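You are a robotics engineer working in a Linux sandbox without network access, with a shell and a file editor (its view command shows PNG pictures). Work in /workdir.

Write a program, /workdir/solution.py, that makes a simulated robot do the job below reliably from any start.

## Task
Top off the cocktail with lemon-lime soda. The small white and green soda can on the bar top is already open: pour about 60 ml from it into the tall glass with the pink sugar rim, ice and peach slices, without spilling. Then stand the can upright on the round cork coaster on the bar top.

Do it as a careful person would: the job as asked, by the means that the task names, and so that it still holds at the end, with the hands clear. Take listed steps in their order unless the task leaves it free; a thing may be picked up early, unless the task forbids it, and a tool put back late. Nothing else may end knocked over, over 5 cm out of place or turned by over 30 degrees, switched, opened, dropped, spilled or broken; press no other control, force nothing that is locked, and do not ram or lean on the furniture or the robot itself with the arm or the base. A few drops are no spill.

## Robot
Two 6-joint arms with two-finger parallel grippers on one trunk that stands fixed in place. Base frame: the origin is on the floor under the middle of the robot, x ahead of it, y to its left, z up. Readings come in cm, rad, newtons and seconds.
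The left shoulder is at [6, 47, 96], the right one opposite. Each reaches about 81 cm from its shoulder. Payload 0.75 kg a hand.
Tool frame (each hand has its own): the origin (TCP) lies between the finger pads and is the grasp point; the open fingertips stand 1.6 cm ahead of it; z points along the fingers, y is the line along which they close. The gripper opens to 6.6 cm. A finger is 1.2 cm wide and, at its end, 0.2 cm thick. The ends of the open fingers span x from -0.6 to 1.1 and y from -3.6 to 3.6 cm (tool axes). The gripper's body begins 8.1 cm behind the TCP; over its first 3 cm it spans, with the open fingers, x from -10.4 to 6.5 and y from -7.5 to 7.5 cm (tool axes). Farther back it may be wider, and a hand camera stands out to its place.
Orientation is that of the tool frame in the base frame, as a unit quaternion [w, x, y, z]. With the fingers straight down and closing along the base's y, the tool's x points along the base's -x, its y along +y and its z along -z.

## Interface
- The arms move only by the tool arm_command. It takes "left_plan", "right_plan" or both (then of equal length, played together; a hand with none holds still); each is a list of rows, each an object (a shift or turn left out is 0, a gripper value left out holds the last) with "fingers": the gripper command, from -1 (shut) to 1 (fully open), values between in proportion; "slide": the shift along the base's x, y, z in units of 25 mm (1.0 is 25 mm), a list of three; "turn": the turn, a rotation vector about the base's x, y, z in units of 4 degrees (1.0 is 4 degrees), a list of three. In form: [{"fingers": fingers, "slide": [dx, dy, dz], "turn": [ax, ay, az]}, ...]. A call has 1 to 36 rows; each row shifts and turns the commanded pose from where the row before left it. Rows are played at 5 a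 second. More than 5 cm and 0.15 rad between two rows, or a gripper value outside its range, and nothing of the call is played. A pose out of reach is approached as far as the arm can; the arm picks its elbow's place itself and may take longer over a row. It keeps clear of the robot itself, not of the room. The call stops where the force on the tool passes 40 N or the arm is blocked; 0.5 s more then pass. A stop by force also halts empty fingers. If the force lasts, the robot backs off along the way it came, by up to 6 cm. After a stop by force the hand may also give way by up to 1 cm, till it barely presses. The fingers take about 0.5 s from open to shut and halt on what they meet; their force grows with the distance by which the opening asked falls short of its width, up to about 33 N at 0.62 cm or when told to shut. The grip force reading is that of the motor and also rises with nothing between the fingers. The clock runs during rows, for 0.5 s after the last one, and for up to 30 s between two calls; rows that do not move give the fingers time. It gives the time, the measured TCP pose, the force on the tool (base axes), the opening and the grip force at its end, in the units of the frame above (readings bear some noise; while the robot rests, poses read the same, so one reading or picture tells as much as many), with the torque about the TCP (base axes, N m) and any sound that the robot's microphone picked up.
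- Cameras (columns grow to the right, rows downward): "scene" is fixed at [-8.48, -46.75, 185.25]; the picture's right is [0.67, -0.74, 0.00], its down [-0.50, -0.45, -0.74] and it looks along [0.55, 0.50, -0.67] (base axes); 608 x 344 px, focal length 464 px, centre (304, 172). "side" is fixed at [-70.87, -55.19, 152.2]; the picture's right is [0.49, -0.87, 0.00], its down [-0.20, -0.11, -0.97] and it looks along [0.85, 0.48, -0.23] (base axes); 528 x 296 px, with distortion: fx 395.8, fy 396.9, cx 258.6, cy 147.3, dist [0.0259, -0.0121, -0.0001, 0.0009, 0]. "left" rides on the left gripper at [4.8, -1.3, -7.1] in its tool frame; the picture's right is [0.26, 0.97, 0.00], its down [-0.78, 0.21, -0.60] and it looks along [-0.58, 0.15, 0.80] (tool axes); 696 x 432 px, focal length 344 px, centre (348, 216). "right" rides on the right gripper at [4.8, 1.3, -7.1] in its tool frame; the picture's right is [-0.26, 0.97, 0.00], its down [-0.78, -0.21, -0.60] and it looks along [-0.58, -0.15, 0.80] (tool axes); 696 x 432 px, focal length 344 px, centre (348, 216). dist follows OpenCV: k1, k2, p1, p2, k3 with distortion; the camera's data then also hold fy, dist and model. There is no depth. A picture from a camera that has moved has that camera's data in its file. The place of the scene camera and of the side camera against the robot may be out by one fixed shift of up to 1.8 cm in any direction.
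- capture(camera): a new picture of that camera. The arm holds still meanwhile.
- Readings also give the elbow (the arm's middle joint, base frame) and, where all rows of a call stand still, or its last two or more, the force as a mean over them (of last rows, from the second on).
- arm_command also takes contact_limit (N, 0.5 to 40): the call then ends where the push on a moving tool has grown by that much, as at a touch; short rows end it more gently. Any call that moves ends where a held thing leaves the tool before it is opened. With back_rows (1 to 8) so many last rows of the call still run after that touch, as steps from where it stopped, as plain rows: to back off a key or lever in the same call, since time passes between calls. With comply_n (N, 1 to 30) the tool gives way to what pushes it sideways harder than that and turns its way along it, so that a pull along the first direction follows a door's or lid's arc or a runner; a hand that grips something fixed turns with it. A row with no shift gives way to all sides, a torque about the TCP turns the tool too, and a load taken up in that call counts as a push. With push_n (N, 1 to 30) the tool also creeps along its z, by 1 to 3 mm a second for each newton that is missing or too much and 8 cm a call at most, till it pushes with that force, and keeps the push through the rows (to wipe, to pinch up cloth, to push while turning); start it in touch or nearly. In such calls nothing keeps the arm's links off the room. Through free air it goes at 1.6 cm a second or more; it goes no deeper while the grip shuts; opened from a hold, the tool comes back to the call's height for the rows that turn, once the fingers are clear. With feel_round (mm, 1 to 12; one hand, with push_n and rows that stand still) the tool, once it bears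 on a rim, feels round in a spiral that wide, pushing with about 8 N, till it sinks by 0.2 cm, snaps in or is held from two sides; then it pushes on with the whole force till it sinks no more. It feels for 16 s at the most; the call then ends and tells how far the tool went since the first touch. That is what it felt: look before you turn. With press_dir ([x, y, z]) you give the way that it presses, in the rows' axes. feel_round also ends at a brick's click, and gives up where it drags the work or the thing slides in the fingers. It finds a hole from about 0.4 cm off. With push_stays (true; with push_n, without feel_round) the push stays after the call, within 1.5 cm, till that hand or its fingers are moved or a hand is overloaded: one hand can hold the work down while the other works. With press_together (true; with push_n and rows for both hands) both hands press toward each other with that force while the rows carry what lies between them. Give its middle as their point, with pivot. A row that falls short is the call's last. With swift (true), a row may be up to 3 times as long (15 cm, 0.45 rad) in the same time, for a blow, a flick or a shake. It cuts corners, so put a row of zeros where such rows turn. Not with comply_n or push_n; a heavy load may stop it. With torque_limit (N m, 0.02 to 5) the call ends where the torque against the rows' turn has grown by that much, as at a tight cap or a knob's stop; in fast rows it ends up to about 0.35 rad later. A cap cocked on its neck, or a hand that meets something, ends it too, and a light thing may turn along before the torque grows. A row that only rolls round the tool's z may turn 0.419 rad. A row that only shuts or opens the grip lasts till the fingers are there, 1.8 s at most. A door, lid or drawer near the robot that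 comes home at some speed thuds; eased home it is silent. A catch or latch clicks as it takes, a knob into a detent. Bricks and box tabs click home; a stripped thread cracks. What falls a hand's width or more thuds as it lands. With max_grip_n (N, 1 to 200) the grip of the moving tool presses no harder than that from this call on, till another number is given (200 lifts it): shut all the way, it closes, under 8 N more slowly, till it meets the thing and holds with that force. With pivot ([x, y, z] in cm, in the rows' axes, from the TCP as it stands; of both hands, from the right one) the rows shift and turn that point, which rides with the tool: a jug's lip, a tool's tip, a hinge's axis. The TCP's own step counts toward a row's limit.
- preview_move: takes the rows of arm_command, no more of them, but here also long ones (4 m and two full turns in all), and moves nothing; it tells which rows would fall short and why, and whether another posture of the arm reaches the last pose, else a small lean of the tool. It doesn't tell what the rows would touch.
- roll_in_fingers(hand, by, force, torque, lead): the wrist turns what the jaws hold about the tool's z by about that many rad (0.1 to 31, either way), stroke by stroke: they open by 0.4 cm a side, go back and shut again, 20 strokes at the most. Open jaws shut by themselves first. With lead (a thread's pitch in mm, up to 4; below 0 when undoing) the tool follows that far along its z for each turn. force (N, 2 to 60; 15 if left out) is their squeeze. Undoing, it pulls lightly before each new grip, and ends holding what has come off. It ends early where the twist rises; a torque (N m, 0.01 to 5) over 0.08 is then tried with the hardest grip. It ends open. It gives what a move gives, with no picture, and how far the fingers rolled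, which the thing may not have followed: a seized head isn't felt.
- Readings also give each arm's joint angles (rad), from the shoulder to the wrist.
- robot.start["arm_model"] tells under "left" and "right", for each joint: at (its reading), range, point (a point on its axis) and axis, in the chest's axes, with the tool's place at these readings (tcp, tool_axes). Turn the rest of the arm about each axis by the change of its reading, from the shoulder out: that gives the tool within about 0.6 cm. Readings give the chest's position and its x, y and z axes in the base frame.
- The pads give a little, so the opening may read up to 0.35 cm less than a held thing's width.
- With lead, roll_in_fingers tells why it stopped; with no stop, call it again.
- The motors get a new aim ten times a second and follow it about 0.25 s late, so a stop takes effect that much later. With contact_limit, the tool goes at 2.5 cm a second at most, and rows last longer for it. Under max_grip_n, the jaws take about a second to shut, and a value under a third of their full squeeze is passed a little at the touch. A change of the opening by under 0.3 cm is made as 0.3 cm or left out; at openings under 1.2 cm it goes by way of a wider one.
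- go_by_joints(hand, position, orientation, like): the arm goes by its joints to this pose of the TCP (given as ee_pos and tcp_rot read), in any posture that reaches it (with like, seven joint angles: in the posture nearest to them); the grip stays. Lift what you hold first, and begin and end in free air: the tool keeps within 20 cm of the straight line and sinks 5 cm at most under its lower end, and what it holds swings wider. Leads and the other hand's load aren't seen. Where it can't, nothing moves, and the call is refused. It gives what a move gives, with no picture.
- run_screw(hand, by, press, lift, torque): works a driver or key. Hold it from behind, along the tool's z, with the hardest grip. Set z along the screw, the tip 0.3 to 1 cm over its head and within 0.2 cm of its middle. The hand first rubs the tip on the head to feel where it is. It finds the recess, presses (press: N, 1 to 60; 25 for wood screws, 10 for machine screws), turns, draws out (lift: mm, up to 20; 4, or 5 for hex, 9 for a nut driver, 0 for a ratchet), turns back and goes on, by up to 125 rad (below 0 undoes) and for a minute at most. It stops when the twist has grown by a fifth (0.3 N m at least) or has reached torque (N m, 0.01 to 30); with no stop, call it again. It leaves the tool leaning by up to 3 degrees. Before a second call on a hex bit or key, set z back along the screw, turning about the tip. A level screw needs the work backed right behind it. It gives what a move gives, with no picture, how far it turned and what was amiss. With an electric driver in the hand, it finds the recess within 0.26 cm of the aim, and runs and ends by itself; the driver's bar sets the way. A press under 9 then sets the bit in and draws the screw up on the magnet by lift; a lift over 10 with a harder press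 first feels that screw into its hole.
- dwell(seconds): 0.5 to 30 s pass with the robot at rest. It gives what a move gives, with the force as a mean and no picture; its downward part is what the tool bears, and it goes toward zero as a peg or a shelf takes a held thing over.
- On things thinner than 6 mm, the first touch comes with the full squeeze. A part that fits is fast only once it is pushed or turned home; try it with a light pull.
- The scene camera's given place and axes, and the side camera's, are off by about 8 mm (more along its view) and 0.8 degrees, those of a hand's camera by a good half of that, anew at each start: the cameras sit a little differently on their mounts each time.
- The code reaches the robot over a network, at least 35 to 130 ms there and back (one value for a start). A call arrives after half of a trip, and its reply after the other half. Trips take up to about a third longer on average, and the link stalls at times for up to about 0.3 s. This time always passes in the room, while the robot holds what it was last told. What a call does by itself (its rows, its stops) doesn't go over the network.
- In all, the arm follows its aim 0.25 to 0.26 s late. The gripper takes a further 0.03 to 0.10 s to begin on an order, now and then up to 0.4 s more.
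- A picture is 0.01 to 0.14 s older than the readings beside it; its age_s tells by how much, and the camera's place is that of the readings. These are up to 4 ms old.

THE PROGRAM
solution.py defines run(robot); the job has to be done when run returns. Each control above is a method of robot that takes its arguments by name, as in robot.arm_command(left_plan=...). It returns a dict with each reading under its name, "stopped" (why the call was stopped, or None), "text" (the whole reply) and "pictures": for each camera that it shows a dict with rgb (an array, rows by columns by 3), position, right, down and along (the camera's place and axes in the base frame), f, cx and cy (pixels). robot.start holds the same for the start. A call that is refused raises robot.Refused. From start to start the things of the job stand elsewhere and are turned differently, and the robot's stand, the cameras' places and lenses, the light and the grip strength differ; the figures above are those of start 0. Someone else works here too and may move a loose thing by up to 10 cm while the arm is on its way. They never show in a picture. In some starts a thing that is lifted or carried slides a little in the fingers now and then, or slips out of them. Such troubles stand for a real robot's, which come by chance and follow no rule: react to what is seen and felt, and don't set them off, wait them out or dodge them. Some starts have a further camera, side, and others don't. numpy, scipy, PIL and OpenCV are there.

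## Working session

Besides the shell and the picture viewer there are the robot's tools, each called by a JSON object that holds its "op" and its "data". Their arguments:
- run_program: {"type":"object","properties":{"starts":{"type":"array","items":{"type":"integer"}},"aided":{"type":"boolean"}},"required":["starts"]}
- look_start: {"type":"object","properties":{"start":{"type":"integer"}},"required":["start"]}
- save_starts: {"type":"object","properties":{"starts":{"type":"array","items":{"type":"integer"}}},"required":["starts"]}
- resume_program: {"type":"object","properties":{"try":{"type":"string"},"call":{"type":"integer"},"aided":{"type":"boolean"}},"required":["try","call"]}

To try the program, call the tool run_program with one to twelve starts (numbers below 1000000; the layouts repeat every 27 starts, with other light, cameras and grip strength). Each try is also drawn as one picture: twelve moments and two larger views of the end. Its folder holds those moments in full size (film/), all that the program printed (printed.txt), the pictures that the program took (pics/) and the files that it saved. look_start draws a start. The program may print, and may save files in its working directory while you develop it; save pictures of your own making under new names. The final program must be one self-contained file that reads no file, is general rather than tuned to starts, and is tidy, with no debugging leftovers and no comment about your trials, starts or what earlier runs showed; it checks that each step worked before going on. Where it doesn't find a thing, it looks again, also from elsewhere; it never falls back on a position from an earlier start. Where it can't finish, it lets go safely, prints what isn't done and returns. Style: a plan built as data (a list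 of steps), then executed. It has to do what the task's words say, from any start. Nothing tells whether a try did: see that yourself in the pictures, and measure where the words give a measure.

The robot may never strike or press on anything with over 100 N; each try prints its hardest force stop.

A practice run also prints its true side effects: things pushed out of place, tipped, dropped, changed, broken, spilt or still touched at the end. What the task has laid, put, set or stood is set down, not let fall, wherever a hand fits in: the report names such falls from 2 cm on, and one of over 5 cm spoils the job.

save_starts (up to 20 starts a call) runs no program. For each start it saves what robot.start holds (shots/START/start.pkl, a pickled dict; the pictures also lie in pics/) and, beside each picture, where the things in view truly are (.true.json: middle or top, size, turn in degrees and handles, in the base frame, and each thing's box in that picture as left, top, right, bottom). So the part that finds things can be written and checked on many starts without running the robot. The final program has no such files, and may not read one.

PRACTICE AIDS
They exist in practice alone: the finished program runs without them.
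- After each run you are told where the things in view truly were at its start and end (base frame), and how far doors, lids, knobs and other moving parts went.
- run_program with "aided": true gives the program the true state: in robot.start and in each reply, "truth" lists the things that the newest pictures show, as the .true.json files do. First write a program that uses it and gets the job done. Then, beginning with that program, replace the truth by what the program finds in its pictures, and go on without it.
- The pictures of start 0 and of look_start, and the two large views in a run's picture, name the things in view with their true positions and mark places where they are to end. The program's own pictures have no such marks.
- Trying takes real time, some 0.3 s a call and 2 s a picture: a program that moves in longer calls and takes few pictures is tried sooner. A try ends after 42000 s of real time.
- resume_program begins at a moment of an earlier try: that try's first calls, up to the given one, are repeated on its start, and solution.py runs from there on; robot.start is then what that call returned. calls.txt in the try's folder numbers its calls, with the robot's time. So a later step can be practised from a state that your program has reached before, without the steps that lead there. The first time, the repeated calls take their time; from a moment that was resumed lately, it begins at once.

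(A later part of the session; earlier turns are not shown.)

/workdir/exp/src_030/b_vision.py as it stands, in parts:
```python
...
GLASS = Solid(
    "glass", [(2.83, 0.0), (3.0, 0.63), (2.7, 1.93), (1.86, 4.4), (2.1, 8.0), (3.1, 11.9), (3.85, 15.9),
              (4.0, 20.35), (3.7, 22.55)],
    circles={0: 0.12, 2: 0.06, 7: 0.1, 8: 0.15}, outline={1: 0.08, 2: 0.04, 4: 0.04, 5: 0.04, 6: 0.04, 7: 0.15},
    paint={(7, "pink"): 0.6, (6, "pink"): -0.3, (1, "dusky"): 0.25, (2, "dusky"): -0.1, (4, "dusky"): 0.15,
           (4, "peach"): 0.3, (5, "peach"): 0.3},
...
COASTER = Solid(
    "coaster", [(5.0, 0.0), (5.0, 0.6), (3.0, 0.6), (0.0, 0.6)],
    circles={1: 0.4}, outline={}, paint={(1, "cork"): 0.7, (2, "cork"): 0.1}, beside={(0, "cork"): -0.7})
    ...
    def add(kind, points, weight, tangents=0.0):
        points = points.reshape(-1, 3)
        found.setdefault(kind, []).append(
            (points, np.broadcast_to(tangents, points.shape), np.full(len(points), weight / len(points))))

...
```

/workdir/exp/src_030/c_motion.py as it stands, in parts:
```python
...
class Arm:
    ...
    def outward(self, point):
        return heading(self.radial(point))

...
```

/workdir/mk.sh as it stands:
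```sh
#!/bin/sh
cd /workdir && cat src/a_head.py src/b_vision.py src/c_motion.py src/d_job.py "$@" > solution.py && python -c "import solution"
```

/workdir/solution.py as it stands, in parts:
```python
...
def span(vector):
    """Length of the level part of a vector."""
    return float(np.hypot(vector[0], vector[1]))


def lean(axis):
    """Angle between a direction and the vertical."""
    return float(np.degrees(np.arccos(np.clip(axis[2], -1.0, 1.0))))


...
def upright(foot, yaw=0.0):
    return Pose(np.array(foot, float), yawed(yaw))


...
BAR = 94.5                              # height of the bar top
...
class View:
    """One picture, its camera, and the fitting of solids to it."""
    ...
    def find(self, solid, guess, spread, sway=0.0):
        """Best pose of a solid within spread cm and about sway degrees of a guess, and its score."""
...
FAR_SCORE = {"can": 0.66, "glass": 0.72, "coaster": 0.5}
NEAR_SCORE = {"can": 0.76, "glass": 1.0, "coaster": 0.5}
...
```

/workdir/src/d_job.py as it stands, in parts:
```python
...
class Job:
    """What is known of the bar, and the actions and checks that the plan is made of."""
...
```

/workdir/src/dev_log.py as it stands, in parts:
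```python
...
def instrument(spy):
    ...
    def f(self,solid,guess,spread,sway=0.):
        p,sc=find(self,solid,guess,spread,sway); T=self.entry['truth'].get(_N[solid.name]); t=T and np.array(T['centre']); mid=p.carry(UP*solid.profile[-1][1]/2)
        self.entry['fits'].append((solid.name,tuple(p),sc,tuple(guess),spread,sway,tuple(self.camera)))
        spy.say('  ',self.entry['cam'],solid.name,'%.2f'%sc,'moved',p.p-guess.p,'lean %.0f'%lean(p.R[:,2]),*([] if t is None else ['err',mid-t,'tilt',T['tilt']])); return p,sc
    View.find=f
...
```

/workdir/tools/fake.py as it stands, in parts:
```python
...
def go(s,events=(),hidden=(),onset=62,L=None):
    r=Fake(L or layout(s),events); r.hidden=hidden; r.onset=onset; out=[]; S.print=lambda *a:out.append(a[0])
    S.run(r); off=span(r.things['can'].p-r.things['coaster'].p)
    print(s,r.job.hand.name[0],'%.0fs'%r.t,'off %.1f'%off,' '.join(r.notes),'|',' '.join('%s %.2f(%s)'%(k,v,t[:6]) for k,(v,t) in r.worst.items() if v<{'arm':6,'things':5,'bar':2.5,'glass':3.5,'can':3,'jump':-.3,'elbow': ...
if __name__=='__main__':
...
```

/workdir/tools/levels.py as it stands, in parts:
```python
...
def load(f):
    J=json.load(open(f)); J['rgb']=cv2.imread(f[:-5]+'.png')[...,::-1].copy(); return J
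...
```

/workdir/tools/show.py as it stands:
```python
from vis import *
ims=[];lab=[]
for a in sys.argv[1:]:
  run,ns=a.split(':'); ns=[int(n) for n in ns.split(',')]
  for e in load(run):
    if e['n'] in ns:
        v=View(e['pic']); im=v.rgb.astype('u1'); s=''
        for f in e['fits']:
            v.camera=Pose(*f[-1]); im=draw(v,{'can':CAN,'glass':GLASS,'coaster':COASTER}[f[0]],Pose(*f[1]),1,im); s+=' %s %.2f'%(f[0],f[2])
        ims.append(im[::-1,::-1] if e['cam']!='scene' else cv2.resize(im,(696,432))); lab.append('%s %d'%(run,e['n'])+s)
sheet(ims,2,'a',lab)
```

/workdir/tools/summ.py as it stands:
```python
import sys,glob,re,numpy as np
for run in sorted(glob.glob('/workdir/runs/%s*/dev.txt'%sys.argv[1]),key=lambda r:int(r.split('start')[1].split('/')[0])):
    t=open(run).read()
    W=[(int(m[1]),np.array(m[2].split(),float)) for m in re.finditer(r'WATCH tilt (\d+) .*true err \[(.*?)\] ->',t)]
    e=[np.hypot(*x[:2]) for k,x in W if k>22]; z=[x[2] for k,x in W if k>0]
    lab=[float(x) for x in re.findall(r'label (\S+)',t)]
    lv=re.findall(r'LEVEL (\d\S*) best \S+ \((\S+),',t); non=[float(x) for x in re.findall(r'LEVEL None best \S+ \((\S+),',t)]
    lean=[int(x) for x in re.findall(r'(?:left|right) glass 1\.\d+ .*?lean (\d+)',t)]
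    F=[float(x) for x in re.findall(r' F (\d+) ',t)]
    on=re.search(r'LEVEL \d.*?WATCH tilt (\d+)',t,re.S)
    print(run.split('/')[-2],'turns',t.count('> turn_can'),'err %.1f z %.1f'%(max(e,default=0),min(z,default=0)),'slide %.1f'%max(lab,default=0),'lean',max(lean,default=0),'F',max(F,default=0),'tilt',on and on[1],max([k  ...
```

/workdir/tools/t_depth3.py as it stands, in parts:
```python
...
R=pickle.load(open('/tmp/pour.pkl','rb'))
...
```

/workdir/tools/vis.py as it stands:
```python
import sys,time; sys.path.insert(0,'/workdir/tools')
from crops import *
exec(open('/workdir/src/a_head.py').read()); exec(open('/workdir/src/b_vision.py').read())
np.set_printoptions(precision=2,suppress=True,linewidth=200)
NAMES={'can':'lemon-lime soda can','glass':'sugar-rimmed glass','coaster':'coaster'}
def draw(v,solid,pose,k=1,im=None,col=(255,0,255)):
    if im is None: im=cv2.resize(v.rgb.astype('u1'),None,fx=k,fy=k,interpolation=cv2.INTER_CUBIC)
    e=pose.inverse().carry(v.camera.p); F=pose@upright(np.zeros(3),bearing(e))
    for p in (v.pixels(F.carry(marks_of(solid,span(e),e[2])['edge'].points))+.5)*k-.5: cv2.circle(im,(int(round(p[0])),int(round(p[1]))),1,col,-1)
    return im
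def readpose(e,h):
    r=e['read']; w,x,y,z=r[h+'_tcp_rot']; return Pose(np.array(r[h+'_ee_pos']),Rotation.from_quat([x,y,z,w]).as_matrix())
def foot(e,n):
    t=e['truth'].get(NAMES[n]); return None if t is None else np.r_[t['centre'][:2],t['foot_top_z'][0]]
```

```bash
cd /workdir && cat > exp/kick.py <<'E'
_pour,_stand=Job.pour,Job.stand_on_coaster
_kicked=set()
def _kick(job,solid,size):
    if solid.name not in _kicked:
        _kicked.add(solid.name); job.hand.offset=job.hand.offset+size*job.eye.outward(job.places[solid.name])
def pour(job): _kick(job,GLASS,3.0); _pour(job)
def stand_on_coaster(job): _kick(job,COASTER,4.5*(1 if job.hand.name=='left' else -1)); _stand(job)
Job.pour,Job.stand_on_coaster=pour,stand_on_coaster
E
./mk.sh src/dev_log.py exp/kick.py && echo ok
```

```text
ok
```

{"op": "run_program", "data": {"starts": [219,223,224,225,246], "aided": true}}

```text
start 219: the program ran to its end; ended at 238 s after 165 calls; force stops 0; side effects: none; picture: runs/033_start219/film.png
truly, at the start (base frame, cm): lemon-lime soda can middle [33.4, -6.0, 99.4], turned -24.0 degrees; sugar-rimmed glass middle [54.4, 13.8, 105.8], turned 90.0 degrees; coaster middle [41.6, 26.3, 94.8], turned 66.0 degrees; pour spout middle [61.0, -32.0, 125.2], turned 114.0 degrees; peach slice middle [59.8, -47.0, 95.8], turned -90.0 degrees; peach schnapps bottle middle [61.0, -32.0, 109.1], turned 114.0 degrees; ice cube middle [63.5, 51.0, 101.2], turned 84.0 degrees; pour spout middle [56.0, -21.8, 124.6], turned 114.0 degrees; peach bowl middle [62.0, -47.0, 97.3], turned 90.0 degrees; peach vodka bottle middle [56.0, -21.8, 108.8], turned 114.0 degrees; ice bucket middle [63.5, 56.0, 100.5], turned 90.0 degrees; ice cube middle [64.0,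 57.4, 100.6], turned 156.0 degrees; peach slice middle [64.2, -47.0, 95.8], turned 90.0 degrees; ice cube middle [53.7, 15.1, 116.6], turned 97.0 degrees; ice cube middle [67.2, 50.6, 101.5], turned 123.0 degrees; ice cube middle [67.0, 57.0, 99.0], turned 60.0 degrees
truly, at the end (base frame, cm): lemon-lime soda can middle [41.6, 26.4, 100.0], turned -79.0 degrees; sugar-rimmed glass middle [54.4, 13.8, 105.8], turned 90.0 degrees; coaster middle [41.7, 26.3, 94.8], turned 66.0 degrees; pour spout middle [56.0, -21.8, 124.6], turned 114.0 degrees; ice cube middle [53.7, 15.1, 116.6], turned 97.0 degrees; peach vodka bottle middle [56.0, -21.8, 108.8], turned 114.0 degrees; pour spout middle [61.0, -32.0, 125.2], turned 114.0 degrees; peach schnapps bottle middle [61.0, -32.0, 109.1], turned 114.0 degrees; peach slice middle [59.8, -47.0, 95.8], turned -90.0 degrees
truly, parts that move: ring pull turns from 0 (shut) to 85 (open) degrees: -0 at the start, -0 to -0 on the way, -0 at the end
About 62 ml of soda are in the glass.
calls 165 clock 237.7

start 223: the program ran to its end; ended at 253 s after 179 calls; force stops 0; side effects: none; picture: runs/033_start223/film.png
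truly, at the start (base frame, cm): lemon-lime soda can middle [43.1, -13.2, 99.4], turned -158.0 degrees; sugar-rimmed glass middle [62.4, -21.6, 105.8], turned 45.0 degrees; coaster middle [62.4, 1.1, 94.8], turned -131.0 degrees; pour spout middle [38.3, -47.9, 124.6], turned 69.0 degrees; peach vodka bottle middle [38.3, -47.9, 108.8], turned 69.0 degrees; pour spout middle [34.6, -58.7, 125.2], turned 69.0 degrees; peach schnapps bottle middle [34.6, -58.7, 109.1], turned 69.0 degrees; twist-off cap middle [50.2, -58.0, 117.1], turned 75.0 degrees; peach bellini bottle middle [50.2, -58.0, 105.8], turned 75.0 degrees; peach slice middle [23.2, -68.5, 95.8], turned -135.0 degrees; peach bowl middle [24.7, -70.0, 97.3], turned 45.0 degrees; peach slice middle [26.3, -71.6, 95.8], turned 45.0 degrees; nectarine middle [44.9, -68.9, 97.4], turned 65.0 degrees; ice cube middle [61.9, -23.2, 113.9], turned 43.0 degrees; ice cube middle [62.8, -20.2, 116.6], turned 52.0 degrees
truly, at the end (base frame, cm): lemon-lime soda can middle [61.6, 1.6, 100.0], turned 113.0 degrees; sugar-rimmed glass middle [62.4, -21.6, 105.8], turned 45.0 degrees; coaster middle [62.3, 1.1, 94.8], turned -131.0 degrees; pour spout middle [38.3, -47.9, 124.6], turned 69.0 degrees; peach vodka bottle middle [38.3, -47.9, 108.8], turned 69.0 degrees; pour spout middle [34.6, -58.7, 125.2], turned 69.0 degrees; peach schnapps bottle middle [34.6, -58.7, 109.1], turned 69.0 degrees; twist-off cap middle [50.2, -58.0, 117.1], turned 75.0 degrees; ice cube middle [62.8, -20.2, 116.5], turned 52.0 degrees; peach bellini bottle middle [50.2, -58.0, 105.8], turned 75.0 degrees; peach bowl middle [24.7, -70.0, 97.3], turned 45.0 degrees
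truly, parts that move: ring pull turns from 0 (shut) to 85 (open) degrees: -0 at the start, -0 to -0 on the way, -0 at the end; scored flap turns from 0 (shut) to 80 (open) degrees: 80 at the start, 80 to 80 on the way, 80 at the end
About 59 ml of soda are in the glass.
calls 179 clock 252.8

start 224: the program ran to its end; ended at 28 s after 9 calls; force stops 0; side effects: none; picture: runs/033_start224/film.png
truly, at the start (base frame, cm): lemon-lime soda can middle [53.7, -0.6, 99.4], turned -144.0 degrees; sugar-rimmed glass middle [64.0, 20.0, 105.8], turned 135.0 degrees; coaster middle [50.5, 15.8, 94.8], turned 150.0 degrees; ice cube middle [36.1, 51.9, 99.5], turned 139.0 degrees; ice cube middle [40.2, 49.6, 100.1], turned 93.0 degrees; ice cube middle [34.6, 56.0, 99.3], turned 148.0 degrees; ice cube middle [38.0, 54.6, 99.4], turned -90.0 degrees; ice cube middle [40.8, 53.1, 99.3], turned 151.0 degrees; ice cube middle [40.0, 57.6, 100.6], turned -159.0 degrees; ice cube middle [44.2, 52.6, 101.2], turned 129.0 degrees; ice cube middle [43.0, 50.5, 99.2], turned 153.0 degrees; ice cube middle [37.4, 58.0, 98.9], turned -166.0 degrees; ice bucket middle [40.6, 56.2, 100.5], turned 135.0 degrees; ice cube middle [36.2, 60.7, 99.1], turned 107.0 degrees; ice cube middle [40.4, 53.0, 96.4], turned 154.0 degrees; ice cube middle [38.7, 55.5, 96.4], turned -34.0 degrees
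truly, at the end (base frame, cm): lemon-lime soda can middle [53.7, -0.6, 99.4], turned -144.0 degrees; sugar-rimmed glass middle [64.0, 20.0, 105.8], turned 135.0 degrees; coaster middle [50.5, 15.8, 94.8], turned 150.0 degrees; ice cube middle [40.2, 49.6, 100.1], turned 93.0 degrees; ice cube middle [43.0, 50.5, 99.2], turned 153.0 degrees; ice cube middle [40.8, 53.1, 99.3], turned 151.0 degrees; ice cube middle [44.2, 52.6, 101.2], turned 129.0 degrees; ice bucket middle [40.6, 56.2, 100.5], turned 135.0 degrees; ice cube middle [47.1, 55.0, 101.5], turned 168.0 degrees; ice cube middle [46.8, 54.3, 98.4], turned 118.0 degrees; ice cube middle [62.6, 20.4, 116.6], turned 142.0 degrees; ice cube middle [46.8, 57.4, 99.2], turned 104.0 degrees; ice cube middle [46.4, 59.1, 101.5], turned 143.0 degrees; ring pull middle [54.4, -0.1, 104.2], turned to -0.0 degrees (shut 0.0, open 85.0)
truly, parts that move: ring pull turns from 0 (shut) to 85 (open) degrees: -0 at the start, -0 to -0 on the way, -0 at the end
Setback: the left arm has no clear viewpoint.
Setback: the left arm has no clear viewpoint.
Setback: the left arm has no clear viewpoint.
Setback: the left arm has no clear viewpoint.
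Setback: the left arm has no clear viewpoint.
Setback: the left arm has no clear viewpoint.
Setback: the left arm has no clear viewpoint.
Setback: the left arm has no clear viewpoint.
Setback: the left arm has no clear viewpoint.
Setback: the left arm has no clear viewpoint.
Setback: the left arm has no clear viewpoint.
Setback: the left arm has no clear viewpoint.
Not done: take the can; pour 60 ml into the glass; stand the can on the coaster.
About 0 ml of soda are in the glass.
calls 9 clock 28.2

start 225: the program ran to its end; ended at 189 s after 129 calls; force stops 0; side effects: none; picture: runs/033_start225/film.png
truly, at the start (base frame, cm): lemon-lime soda can middle [42.5, -20.3, 99.4], turned 89.0 degrees; sugar-rimmed glass middle [54.4, -11.2, 105.8], turned 90.0 degrees; coaster middle [40.3, -6.0, 94.8], turned -38.0 degrees; pour spout middle [56.0, -46.8, 124.6], turned 114.0 degrees; peach vodka bottle middle [56.0, -46.8, 108.8], turned 114.0 degrees; paper straw middle [57.2, 49.9, 105.3], turned -165.0 degrees; paper straw middle [57.0, 51.3, 105.3], turned 166.0 degrees; paper straw middle [57.3, 52.1, 105.3], turned 154.0 degrees; paper straw middle [57.8, 48.8, 105.3], turned -132.0 degrees; paper straw middle [57.8, 52.9, 105.3], turned 143.0 degrees; paper straw middle [58.5, 53.5, 105.3], turned 130.0 degrees; paper straw middle [61.8, 48.4, 105.3], turned -46.0 degrees; pour spout middle [61.0, -57.0, 125.2], turned 114.0 degrees; pint glass middle [60.1, 50.9, 102.0], turned 90.0 degrees; peach schnapps bottle middle [61.0, -57.0, 109.1], turned 114.0 degrees; ice bucket middle [63.5, 31.0, 100.5], turned 90.0 degrees
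truly, at the end (base frame, cm): lemon-lime soda can middle [39.9, -5.4, 100.0], turned 108.0 degrees; sugar-rimmed glass middle [54.4, -11.2, 105.8], turned 90.0 degrees; coaster middle [40.3, -6.0, 94.8], turned -38.0 degrees; ring pull middle [40.2, -6.2, 104.8], turned to -0.0 degrees (shut 0.0, open 85.0); ice cube middle [53.7, -9.9, 116.5], turned 97.0 degrees; pour spout middle [56.0, -46.8, 124.6], turned 114.0 degrees; peach vodka bottle middle [56.0, -46.8, 108.8], turned 114.0 degrees; paper straw middle [57.2, 49.9, 105.3], turned -165.0 degrees; paper straw middle [57.8, 48.8, 105.3], turned -132.0 degrees; paper straw middle [57.0, 51.3, 105.3], turned 166.0 degrees
truly, parts that move: ring pull turns from 0 (shut) to 85 (open) degrees: -0 at the start, -0 to -0 on the way, -0 at the end
About 60 ml of soda are in the glass.
calls 129 clock 189.3

start 246: the program ran to its end; ended at 237 s after 160 calls; force stops 0; side effects: none; picture: runs/033_start246/film.png
truly, at the start (base frame, cm): lemon-lime soda can middle [33.4, -6.0, 99.4], turned -24.0 degrees; sugar-rimmed glass middle [54.4, 13.8, 105.8], turned 90.0 degrees; coaster middle [41.6, 26.3, 94.8], turned 66.0 degrees; pour spout middle [61.0, -32.0, 125.2], turned 114.0 degrees; peach slice middle [59.8, -47.0, 95.8], turned -90.0 degrees; peach schnapps bottle middle [61.0, -32.0, 109.1], turned 114.0 degrees; ice cube middle [63.5, 51.0, 101.2], turned 84.0 degrees; pour spout middle [56.0, -21.8, 124.6], turned 114.0 degrees; peach bowl middle [62.0, -47.0, 97.3], turned 90.0 degrees; peach vodka bottle middle [56.0, -21.8, 108.8], turned 114.0 degrees; ice bucket middle [63.5, 56.0, 100.5], turned 90.0 degrees; ice cube middle [64.0, 57.4, 100.6], turned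 156.0 degrees; peach slice middle [64.2, -47.0, 95.8], turned 90.0 degrees; ice cube middle [53.7, 15.1, 116.6], turned 97.0 degrees; ice cube middle [67.2, 50.6, 101.5], turned 123.0 degrees; ice cube middle [67.0, 57.0, 99.0], turned 60.0 degrees
truly, at the end (base frame, cm): lemon-lime soda can middle [41.7, 27.0, 100.0], turned -74.0 degrees; sugar-rimmed glass middle [54.4, 13.8, 105.8], turned 90.0 degrees; coaster middle [41.6, 26.3, 94.8], turned 66.0 degrees; pour spout middle [56.0, -21.8, 124.6], turned 114.0 degrees; ice cube middle [53.7, 15.1, 116.5], turned 97.0 degrees; peach vodka bottle middle [56.0, -21.8, 108.8], turned 114.0 degrees; pour spout middle [61.0, -32.0, 125.2], turned 114.0 degrees; peach schnapps bottle middle [61.0, -32.0, 109.1], turned 114.0 degrees
truly, parts that move: ring pull turns from 0 (shut) to 85 (open) degrees: -0 at the start, -0 to -0 on the way, -0 at the end
About 61 ml of soda are in the glass.
calls 160 clock 237.1
```

```bash
cd /workdir && ./mk.sh; cut -c1-150 runs/033_start224/dev.txt | head -32; python tools/summ.py 033 | cut -c1-200; grep -av mouth runs/027_start8/dev.txt | cut -c1-150 | sed -n 1,30p
```

```text
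0 > find_things
1    scene glass 0.96 moved [14.93 24.1   0.  ] lean 0 err [ 0.93 -3.9  -0.02] tilt 0
1    scene can 0.85 moved [3.97 3.08 0.  ] lean 0 err [ 0.27 -4.32  0.05] tilt 0
1    scene coaster 0.84 moved [ 0.19 20.    0.  ] lean 0 err [-0.31 -3.8   0.  ] tilt 0
1 > look_over
4    scene glass 1.01 moved [-0.15  0.    0.  ] lean 0 err [ 0.78 -3.9  -0.02] tilt 0
4    scene can 0.48 moved [-13.7    8.93   0.  ] lean 0 err [-13.43   4.61   0.05] tilt 0
4    scene coaster 0.47 moved [0.03 0.71 0.  ] lean 0 err [-0.28 -3.09  0.  ] tilt 0
4    left glass 1.03 moved [ 9.94 -1.89 -2.42] lean 4 err [11.55 -5.48 -2.48] tilt 0
4    left coaster 0.97 moved [-10.27   3.99   3.56] lean 5 err [-0.66 -1.69  1.13] tilt 0
4    left can 1.18 moved [-10.96   4.52   4.01] lean 2 err [-0.85 -1.55  1.64] tilt 0
5 > look_over
8    scene glass 1.01 moved [-0.01 -0.01  0.  ] lean 0 err [ 0.77 -3.9  -0.02] tilt 0
8    scene can 0.36 moved [-0.41 -2.33  0.  ] lean 0 err [-11.09  -2.13   0.05] tilt 0
8    scene coaster 0.18 moved [-6.66  5.29  0.  ] lean 0 err [-17.24   5.47   0.  ] tilt 0
8    right glass 1.22 moved [-0.59  4.19  1.15] lean 3 err [-0.33  0.64  1.1 ] tilt 0
8    right coaster 0.92 moved [11.38 -4.68 -0.42] lean 2 err [ 0.2  -0.3   0.72] tilt 0
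8    right can 0.97 moved [13.75 -3.32 -1.85] lean 3 err [ 2.59  1.33 -0.67] tilt 0
9 > take_can
9 > put_back
9 > read_lid
9   FAILED read_lid the left arm has no clear viewpoint
9   FAILED take_can the left arm has no clear viewpoint
9 > recover
9 > take_can
9 > put_back
9 > read_lid
9   FAILED read_lid the left arm has no clear viewpoint
9   FAILED take_can the left arm has no clear viewpoint
9 > recover
9 > take_can
9 > put_back
033_start219 turns 1 err 1.1 z -0.1 slide 0.8 lean 3 F 24.0 tilt 0 70 lv 5.85 5.85 5.8 5.8 6.65 8.25 9.25 10.7 11.75 11.8 weak 0.48 none 0.47
033_start223 turns 1 err 0.4 z -0.1 slide 0.0 lean 3 F 33.0 tilt 46 66 lv 6.1 6.85 8.0 8.9 9.85 11.1 11.55 11.6 11.6 weak 0.70 none 0.45
033_start224 turns 0 err 0.0 z 0.0 slide 0.0 lean 4 F 0 tilt None 0 lv  weak 0 none 0
033_start225 turns 0 err 1.5 z -0.1 slide 0.1 lean 5 F 22.0 tilt 32 63 lv 5.75 6.15 6.85 7.75 8.55 9.05 9.65 10.35 11.15 11.45 11.7 11.7 weak 0.52 none 0.47
033_start246 turns 1 err 1.5 z -0.2 slide 0.1 lean 3 F 21.0 tilt 36 63 lv 5.75 6.15 6.9 7.9 8.75 9.25 10.1 10.9 11.5 11.75 11.75 weak 0.50 none 0.47
0 > find_things
1    scene glass 1.16 moved [15.48 27.33  0.  ] lean 0 err [ 1.48 -0.67 -0.02] tilt 0
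1    scene can 0.90 moved [4.74 6.16 0.  ] lean 0 err [ 1.04 -1.24  0.05] tilt 0
1    scene coaster 0.86 moved [ 0.82 23.1   0.  ] lean 0 err [ 0.32 -0.7   0.  ] tilt 0
1 > look_over
4    scene glass 0.33 moved [-0.52  0.19  0.  ] lean 0 err [ 0.96 -0.48 -0.02] tilt 0
4    scene can 0.90 moved [-0.   -0.01  0.  ] lean 0 err [ 1.04 -1.25  0.05] tilt 0
4    scene coaster 0.86 moved [0.02 0.03 0.  ] lean 0 err [ 0.34 -0.67  0.  ] tilt 0
4    left glass 1.20 moved [-0.77 -1.67  1.07] lean 1 err [ 0.75 -2.14  1.04] tilt 0
4    left coaster 0.93 moved [-0.32 -1.06  1.27] lean 4 err [ 0.02 -1.72  1.27] tilt 0
4    left can 1.19 moved [-0.86 -0.57  1.37] lean 2 err [ 0.05 -1.72  1.42] tilt 0
5 > look_over
8    scene glass 0.77 moved [0.75 0.59 0.  ] lean 0 err [ 1.77 -0.69 -0.02] tilt 0
8    scene can 0.89 moved [ 0.52 -0.52  0.  ] lean 0 err [ 1.02 -1.28  0.05] tilt 0
8    scene coaster 0.27 moved [-1.24  0.04  0.  ] lean 0 err [-0.9  -0.63  0.  ] tilt 0
8    right glass 1.16 moved [-1.44  0.06  1.51] lean 3 err [-0.26 -0.31  1.46] tilt 0
8    right coaster 0.90 moved [ 0.12 -0.3   0.96] lean 2 err [ 0.45 -0.97  0.96] tilt 0
8    right can 1.09 moved [0.5  1.19 0.93] lean 3 err [1.29 0.05 0.97] tilt 0
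9 > take_can
9 > put_back
9 > read_lid
12    scene glass 1.07 moved [-0.24  0.    0.  ] lean 0 err [ 1.53 -0.68 -0.02] tilt 0
12    scene can 0.85 moved [-1.99 -1.11  0.  ] lean 0 err [ 0.97 -1.25  0.05] tilt 0
12    left can 1.13 moved [-0.35  0.76 -0.49] lean 2 err [ 0.15 -1.42  0.82] tilt 0
12 > grasp -65.7 23.0
15    mount [-0.26 -0.23  0.47] 0.64
15    left can 1.35 moved [0.17 1.43 0.04] lean 3 err [0.29 0.02 0.87] tilt 0
20    left can 1.30 moved [-0.1   0.36 -0.51] lean 2 err [0.23 0.35 0.36] tilt 0
23    left can 1.30 moved [0.07 0.07 0.04] lean 2 err [0.27 0.39 0.4 ] tilt 0
26    grip -1 5.26 [ 0.01 -0.24  0.01]
```

```bash
cd /workdir/tools && python show.py 033_start224:4,8 && echo ok; sed -n 1,40p t_seek.py
```

```text
ok
from vis import *
import pickle
SOL={'can':CAN,'glass':GLASS,'coaster':COASTER}
part=int(sys.argv[1]); k=0
for e in load('02[1-3]*'):
    if e['cam']=='scene': continue
    for f in e['fits']:
        name,pose,sc,guess,spread,sway,cam=f
        if spread[0]!=14 or NAMES[name] not in e['truth'] or e['tag']=='look_over': continue
        k+=1
        if k%2!=part: continue
        v=View(e['pic']); v.camera=Pose(*cam); g=Pose(*guess); t=foot(e,name); out=[]
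        for sp in ((14,14,4),(6,6,4)):
            t0=time.time(); p,s=v.find(SOL[name],g,sp,sway); out.append('%.2f %s (%.1fs)'%(s,p.p-t,time.time()-t0))
        print(e['run'],e['n'],e['tag'],name,'|',' | '.join(out),flush=True)
```

View /workdir/view/a.png

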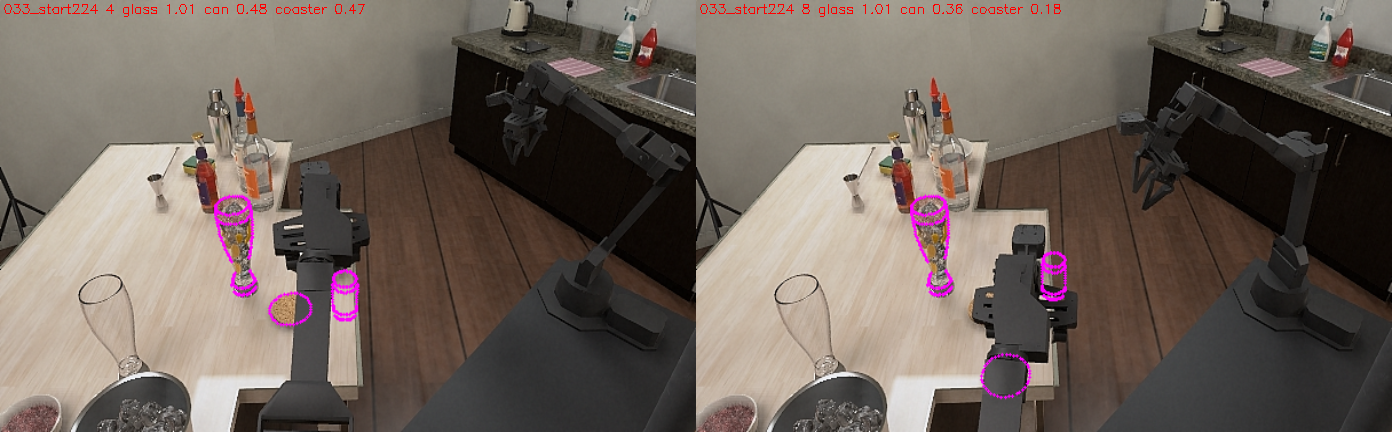

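```bash
cd /workdir/tools && python show.py 033_start224:3,7 && python - <<'E'
import sys,pickle,numpy as np
sys.path.insert(0,'/workdir')
from solution import *
np.set_printoptions(precision=2,suppress=True)
L=pickle.load(open('/workdir/runs/033_start224/log.pkl','rb')); e=[e for e in L if e['n']==3][0]
v=View(e['pic']); f=e['fits'][0]; print(f[0],f[2],'camera',v.camera.p)
t=np.array([64,20,94.5])
for g,sp in ((t,(2,2,3)),(t,(5,5,5)),(f[3][0],(14,14,8)),(f[3][0],(7,7,5))):
    p,s=v.find(GLASS,upright(g),sp,4.); print(sp,p.p-t,'%.2f'%s,'lean %.0f'%lean(p.R[:,2]))
E
```

```text
glass 1.028214976454075 camera [ 24.18  25.14 126.28]
(2, 2, 3) [-0.43 -2.    1.16] 0.80 lean 1
(5, 5, 5) [ 0.41 -2.42  0.34] 0.89 lean 4
(14, 14, 8) [10.72 -5.78 -2.42] 1.03 lean 4
(7, 7, 5) [ 0.41 -2.43  0.35] 0.89 lean 4
```

View /workdir/view/a.png

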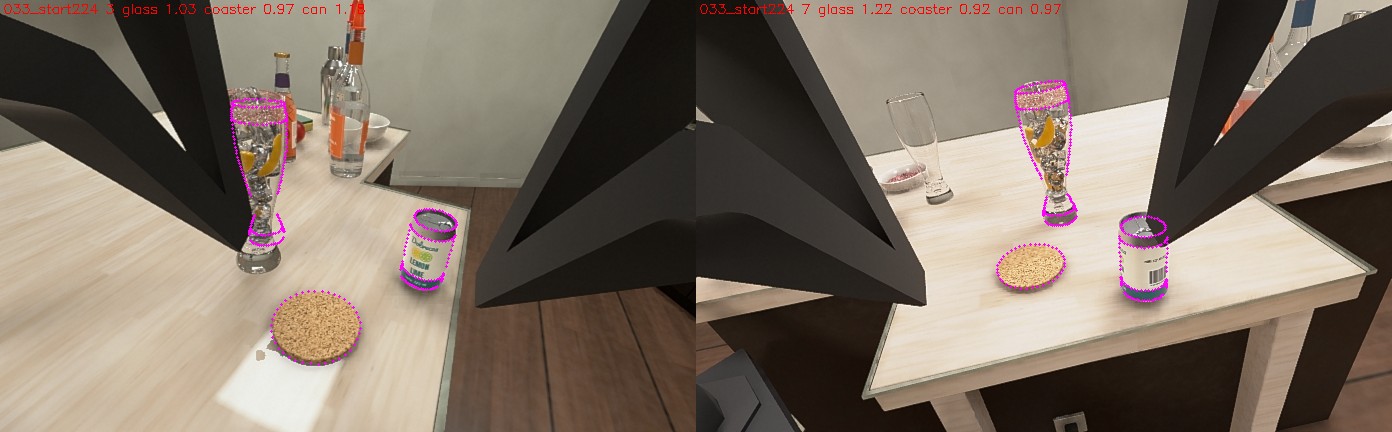

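```bash
cd /workdir && cat > tools/t_false.py <<'E'
import sys,glob,pickle,numpy as np,collections
sys.path.insert(0,'/workdir')
from solution import *
N={'can':'lemon-lime soda can','glass':'sugar-rimmed glass','coaster':'coaster'}; D=collections.defaultdict(list); offs=[]
for f in sorted(glob.glob('/workdir/runs/0*/log.pkl')):
    name=f.split('/')[-2]
    if int(name[:3])<24 or name in('032_start219','029_start204','028_start90'): continue
    L=pickle.load(open(f,'rb')); sc={}
    for e in L:
        for s,p,score,g,spread,sway,cam in e['fits']:
            T=e['truth'].get(N[s])
            if spread[0]<14: continue
            if T is None: err=99
            else: err=span(p[0]-np.array(T['centre'])) if T['tilt']<5 else 99
            scene=e['cam']=='scene'; good=err<6.0
            D['scene' if scene else 'over' if e['tag']=='look_over' else 'sight',s,'wide' if spread[0]>14 else 'near',bool(good)].append((round(float(score),2),name[:3]+'/'+name[9:],e['n']))
            if scene and good and score>FAR_SCORE[s]: sc.setdefault(s,p[0])
            if not scene and good and score>NEAR_SCORE[s] and s in sc and e['n']<16: offs.append((span(p[0]-sc[s]),abs(p[0][2]-BAR)))
for k in sorted(D):
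    v=sorted(D[k]); v=v if k[3] else v[::-1]; print(k,len(v),' '.join('%.2f(%s)'%x[:2] for x in v[:5]), '| median',v[len(v)//2][0])
print('hand less scene',len(offs),np.percentile(offs,(50,90,99,100),axis=0).T.round(1))
E
python tools/t_false.py; sed -n 1,30p tools/t_survey.py; ls shots | wc -l
```

```text
('over', 'can', 'near', False) 6 0.73(029/208) 0.59(029/202) 0.58(031/211) 0.56(032/211) 0.42(033/246) | median 0.56
('over', 'can', 'near', True) 71 0.55(033/246) 0.58(031/219) 0.60(033/219) 0.63(029/202) 0.68(025/30) | median 1.1
('over', 'can', 'wide', True) 6 0.96(031/219) 0.96(033/219) 1.03(025/44) 1.03(027/33) 1.05(028/71) | median 1.03
('over', 'coaster', 'near', False) 3 0.67(029/200) 0.31(029/206) 0.23(029/206) | median 0.31
('over', 'coaster', 'near', True) 87 0.35(025/44) 0.35(027/46) 0.39(028/71) 0.42(024/171) 0.54(025/39) | median 0.91
('over', 'glass', 'near', False) 3 1.03(033/224) 0.97(026/41) 0.96(027/41) | median 0.97
('over', 'glass', 'near', True) 85 0.96(029/207) 0.98(027/33) 1.02(029/203) 1.04(025/39) 1.04(026/41) | median 1.19
('over', 'glass', 'wide', True) 2 0.95(027/46) 1.10(027/46) | median 1.1
('scene', 'can', 'near', False) 29 0.55(027/41) 0.54(027/41) 0.54(027/41) 0.53(027/41) 0.53(027/41) | median 0.43
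('scene', 'can', 'near', True) 164 0.34(024/90) 0.39(027/90) 0.44(024/36) 0.44(026/35) 0.44(027/33) | median 0.76
('scene', 'can', 'wide', False) 8 0.66(033/219) 0.66(033/219) 0.66(031/219) 0.66(031/219) 0.49(029/200) | median 0.49
('scene', 'can', 'wide', True) 39 0.42(027/33) 0.45(027/33) 0.55(025/44) 0.55(025/44) 0.70(026/47) | median 0.8
('scene', 'coaster', 'near', False) 7 0.30(031/219) 0.29(033/219) 0.23(028/52) 0.21(033/219) 0.21(031/219) | median 0.21
('scene', 'coaster', 'near', True) 116 0.23(029/41) 0.26(029/41) 0.27(027/8) 0.28(027/41) 0.28(027/41) | median 0.9
('scene', 'coaster', 'wide', True) 41 0.81(033/246) 0.82(028/52) 0.83(031/219) 0.83(033/219) 0.84(024/36) | median 0.9
('scene', 'glass', 'near', False) 12 0.43(028/52) 0.41(028/52) 0.34(028/52) 0.33(029/206) 0.32(029/207) | median 0.28
('scene', 'glass', 'near', True) 393 0.27(024/63) 0.31(024/63) 0.32(024/63) 0.32(024/63) 0.33(027/8) | median 1.07
('scene', 'glass', 'wide', True) 50 0.53(027/46) 0.54(027/46) 0.54(027/46) 0.74(027/33) 0.83(028/52) | median 1.08
('sight', 'can', 'near', True) 109 0.98(028/71) 0.99(032/211) 0.99(033/219) 1.00(031/211) 1.01(026/47) | median 1.13
('sight', 'coaster', 'near', True) 33 0.88(029/203) 0.89(029/41) 0.91(031/219) 0.92(027/46) 0.92(029/201) | median 0.93
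('sight', 'glass', 'near', False) 11 0.64(027/41) 0.60(027/41) 0.57(027/41) 0.53(027/41) 0.53(027/41) | median 0.53
('sight', 'glass', 'near', True) 106 0.64(027/41) 0.64(027/41) 0.65(027/41) 0.67(027/41) 0.73(027/41) | median 1.23
hand less scene 250 [[2.3 4.2 7.4 7.8]
 [0.9 2.2 3.9 4.9]]
from vis import *
res={}
t0=time.time()
for s in range(80):
    L=layout(s); pic=L['start']['pictures']['scene']; v=View(pic)
    for S in(GLASS,CAN,COASTER):
        p,sc=v.find(S,upright(WORK_MIDDLE),WORK_SPREAD)
        w=dict(pic); im=pic['rgb'].copy(); pts=v.pixels(np.vstack([circle(r+.7,h,np.linspace(0,6.3,20))+(p.p if span(p.p-L[S.name])<7 else L[S.name]) for r,h in S.profile]))
        cv2.fillConvexPoly(im,cv2.convexHull(pts.astype('i4')),v.bar_colour().tolist()); w['rgb']=im
        q,alt=View(w).find(S,upright(WORK_MIDDLE),WORK_SPREAD)
        res.setdefault(S.name,[]).append((s,sc,span(p.p-L[S.name]),alt,*q.p[:2]-L['glass'][:2]))
print('time',(time.time()-t0)/80)
for n,r in res.items():
    r=np.array(r); print(n,'score pct',np.percentile(r[:,1],[0,5,25,50,100]),'err',np.percentile(r[:,2],[50,90,100]),'alt',np.percentile(r[:,3],[50,90,97,100]))
    print(r[np.argsort(r[:,1]-r[:,3])[:6]])
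80
```

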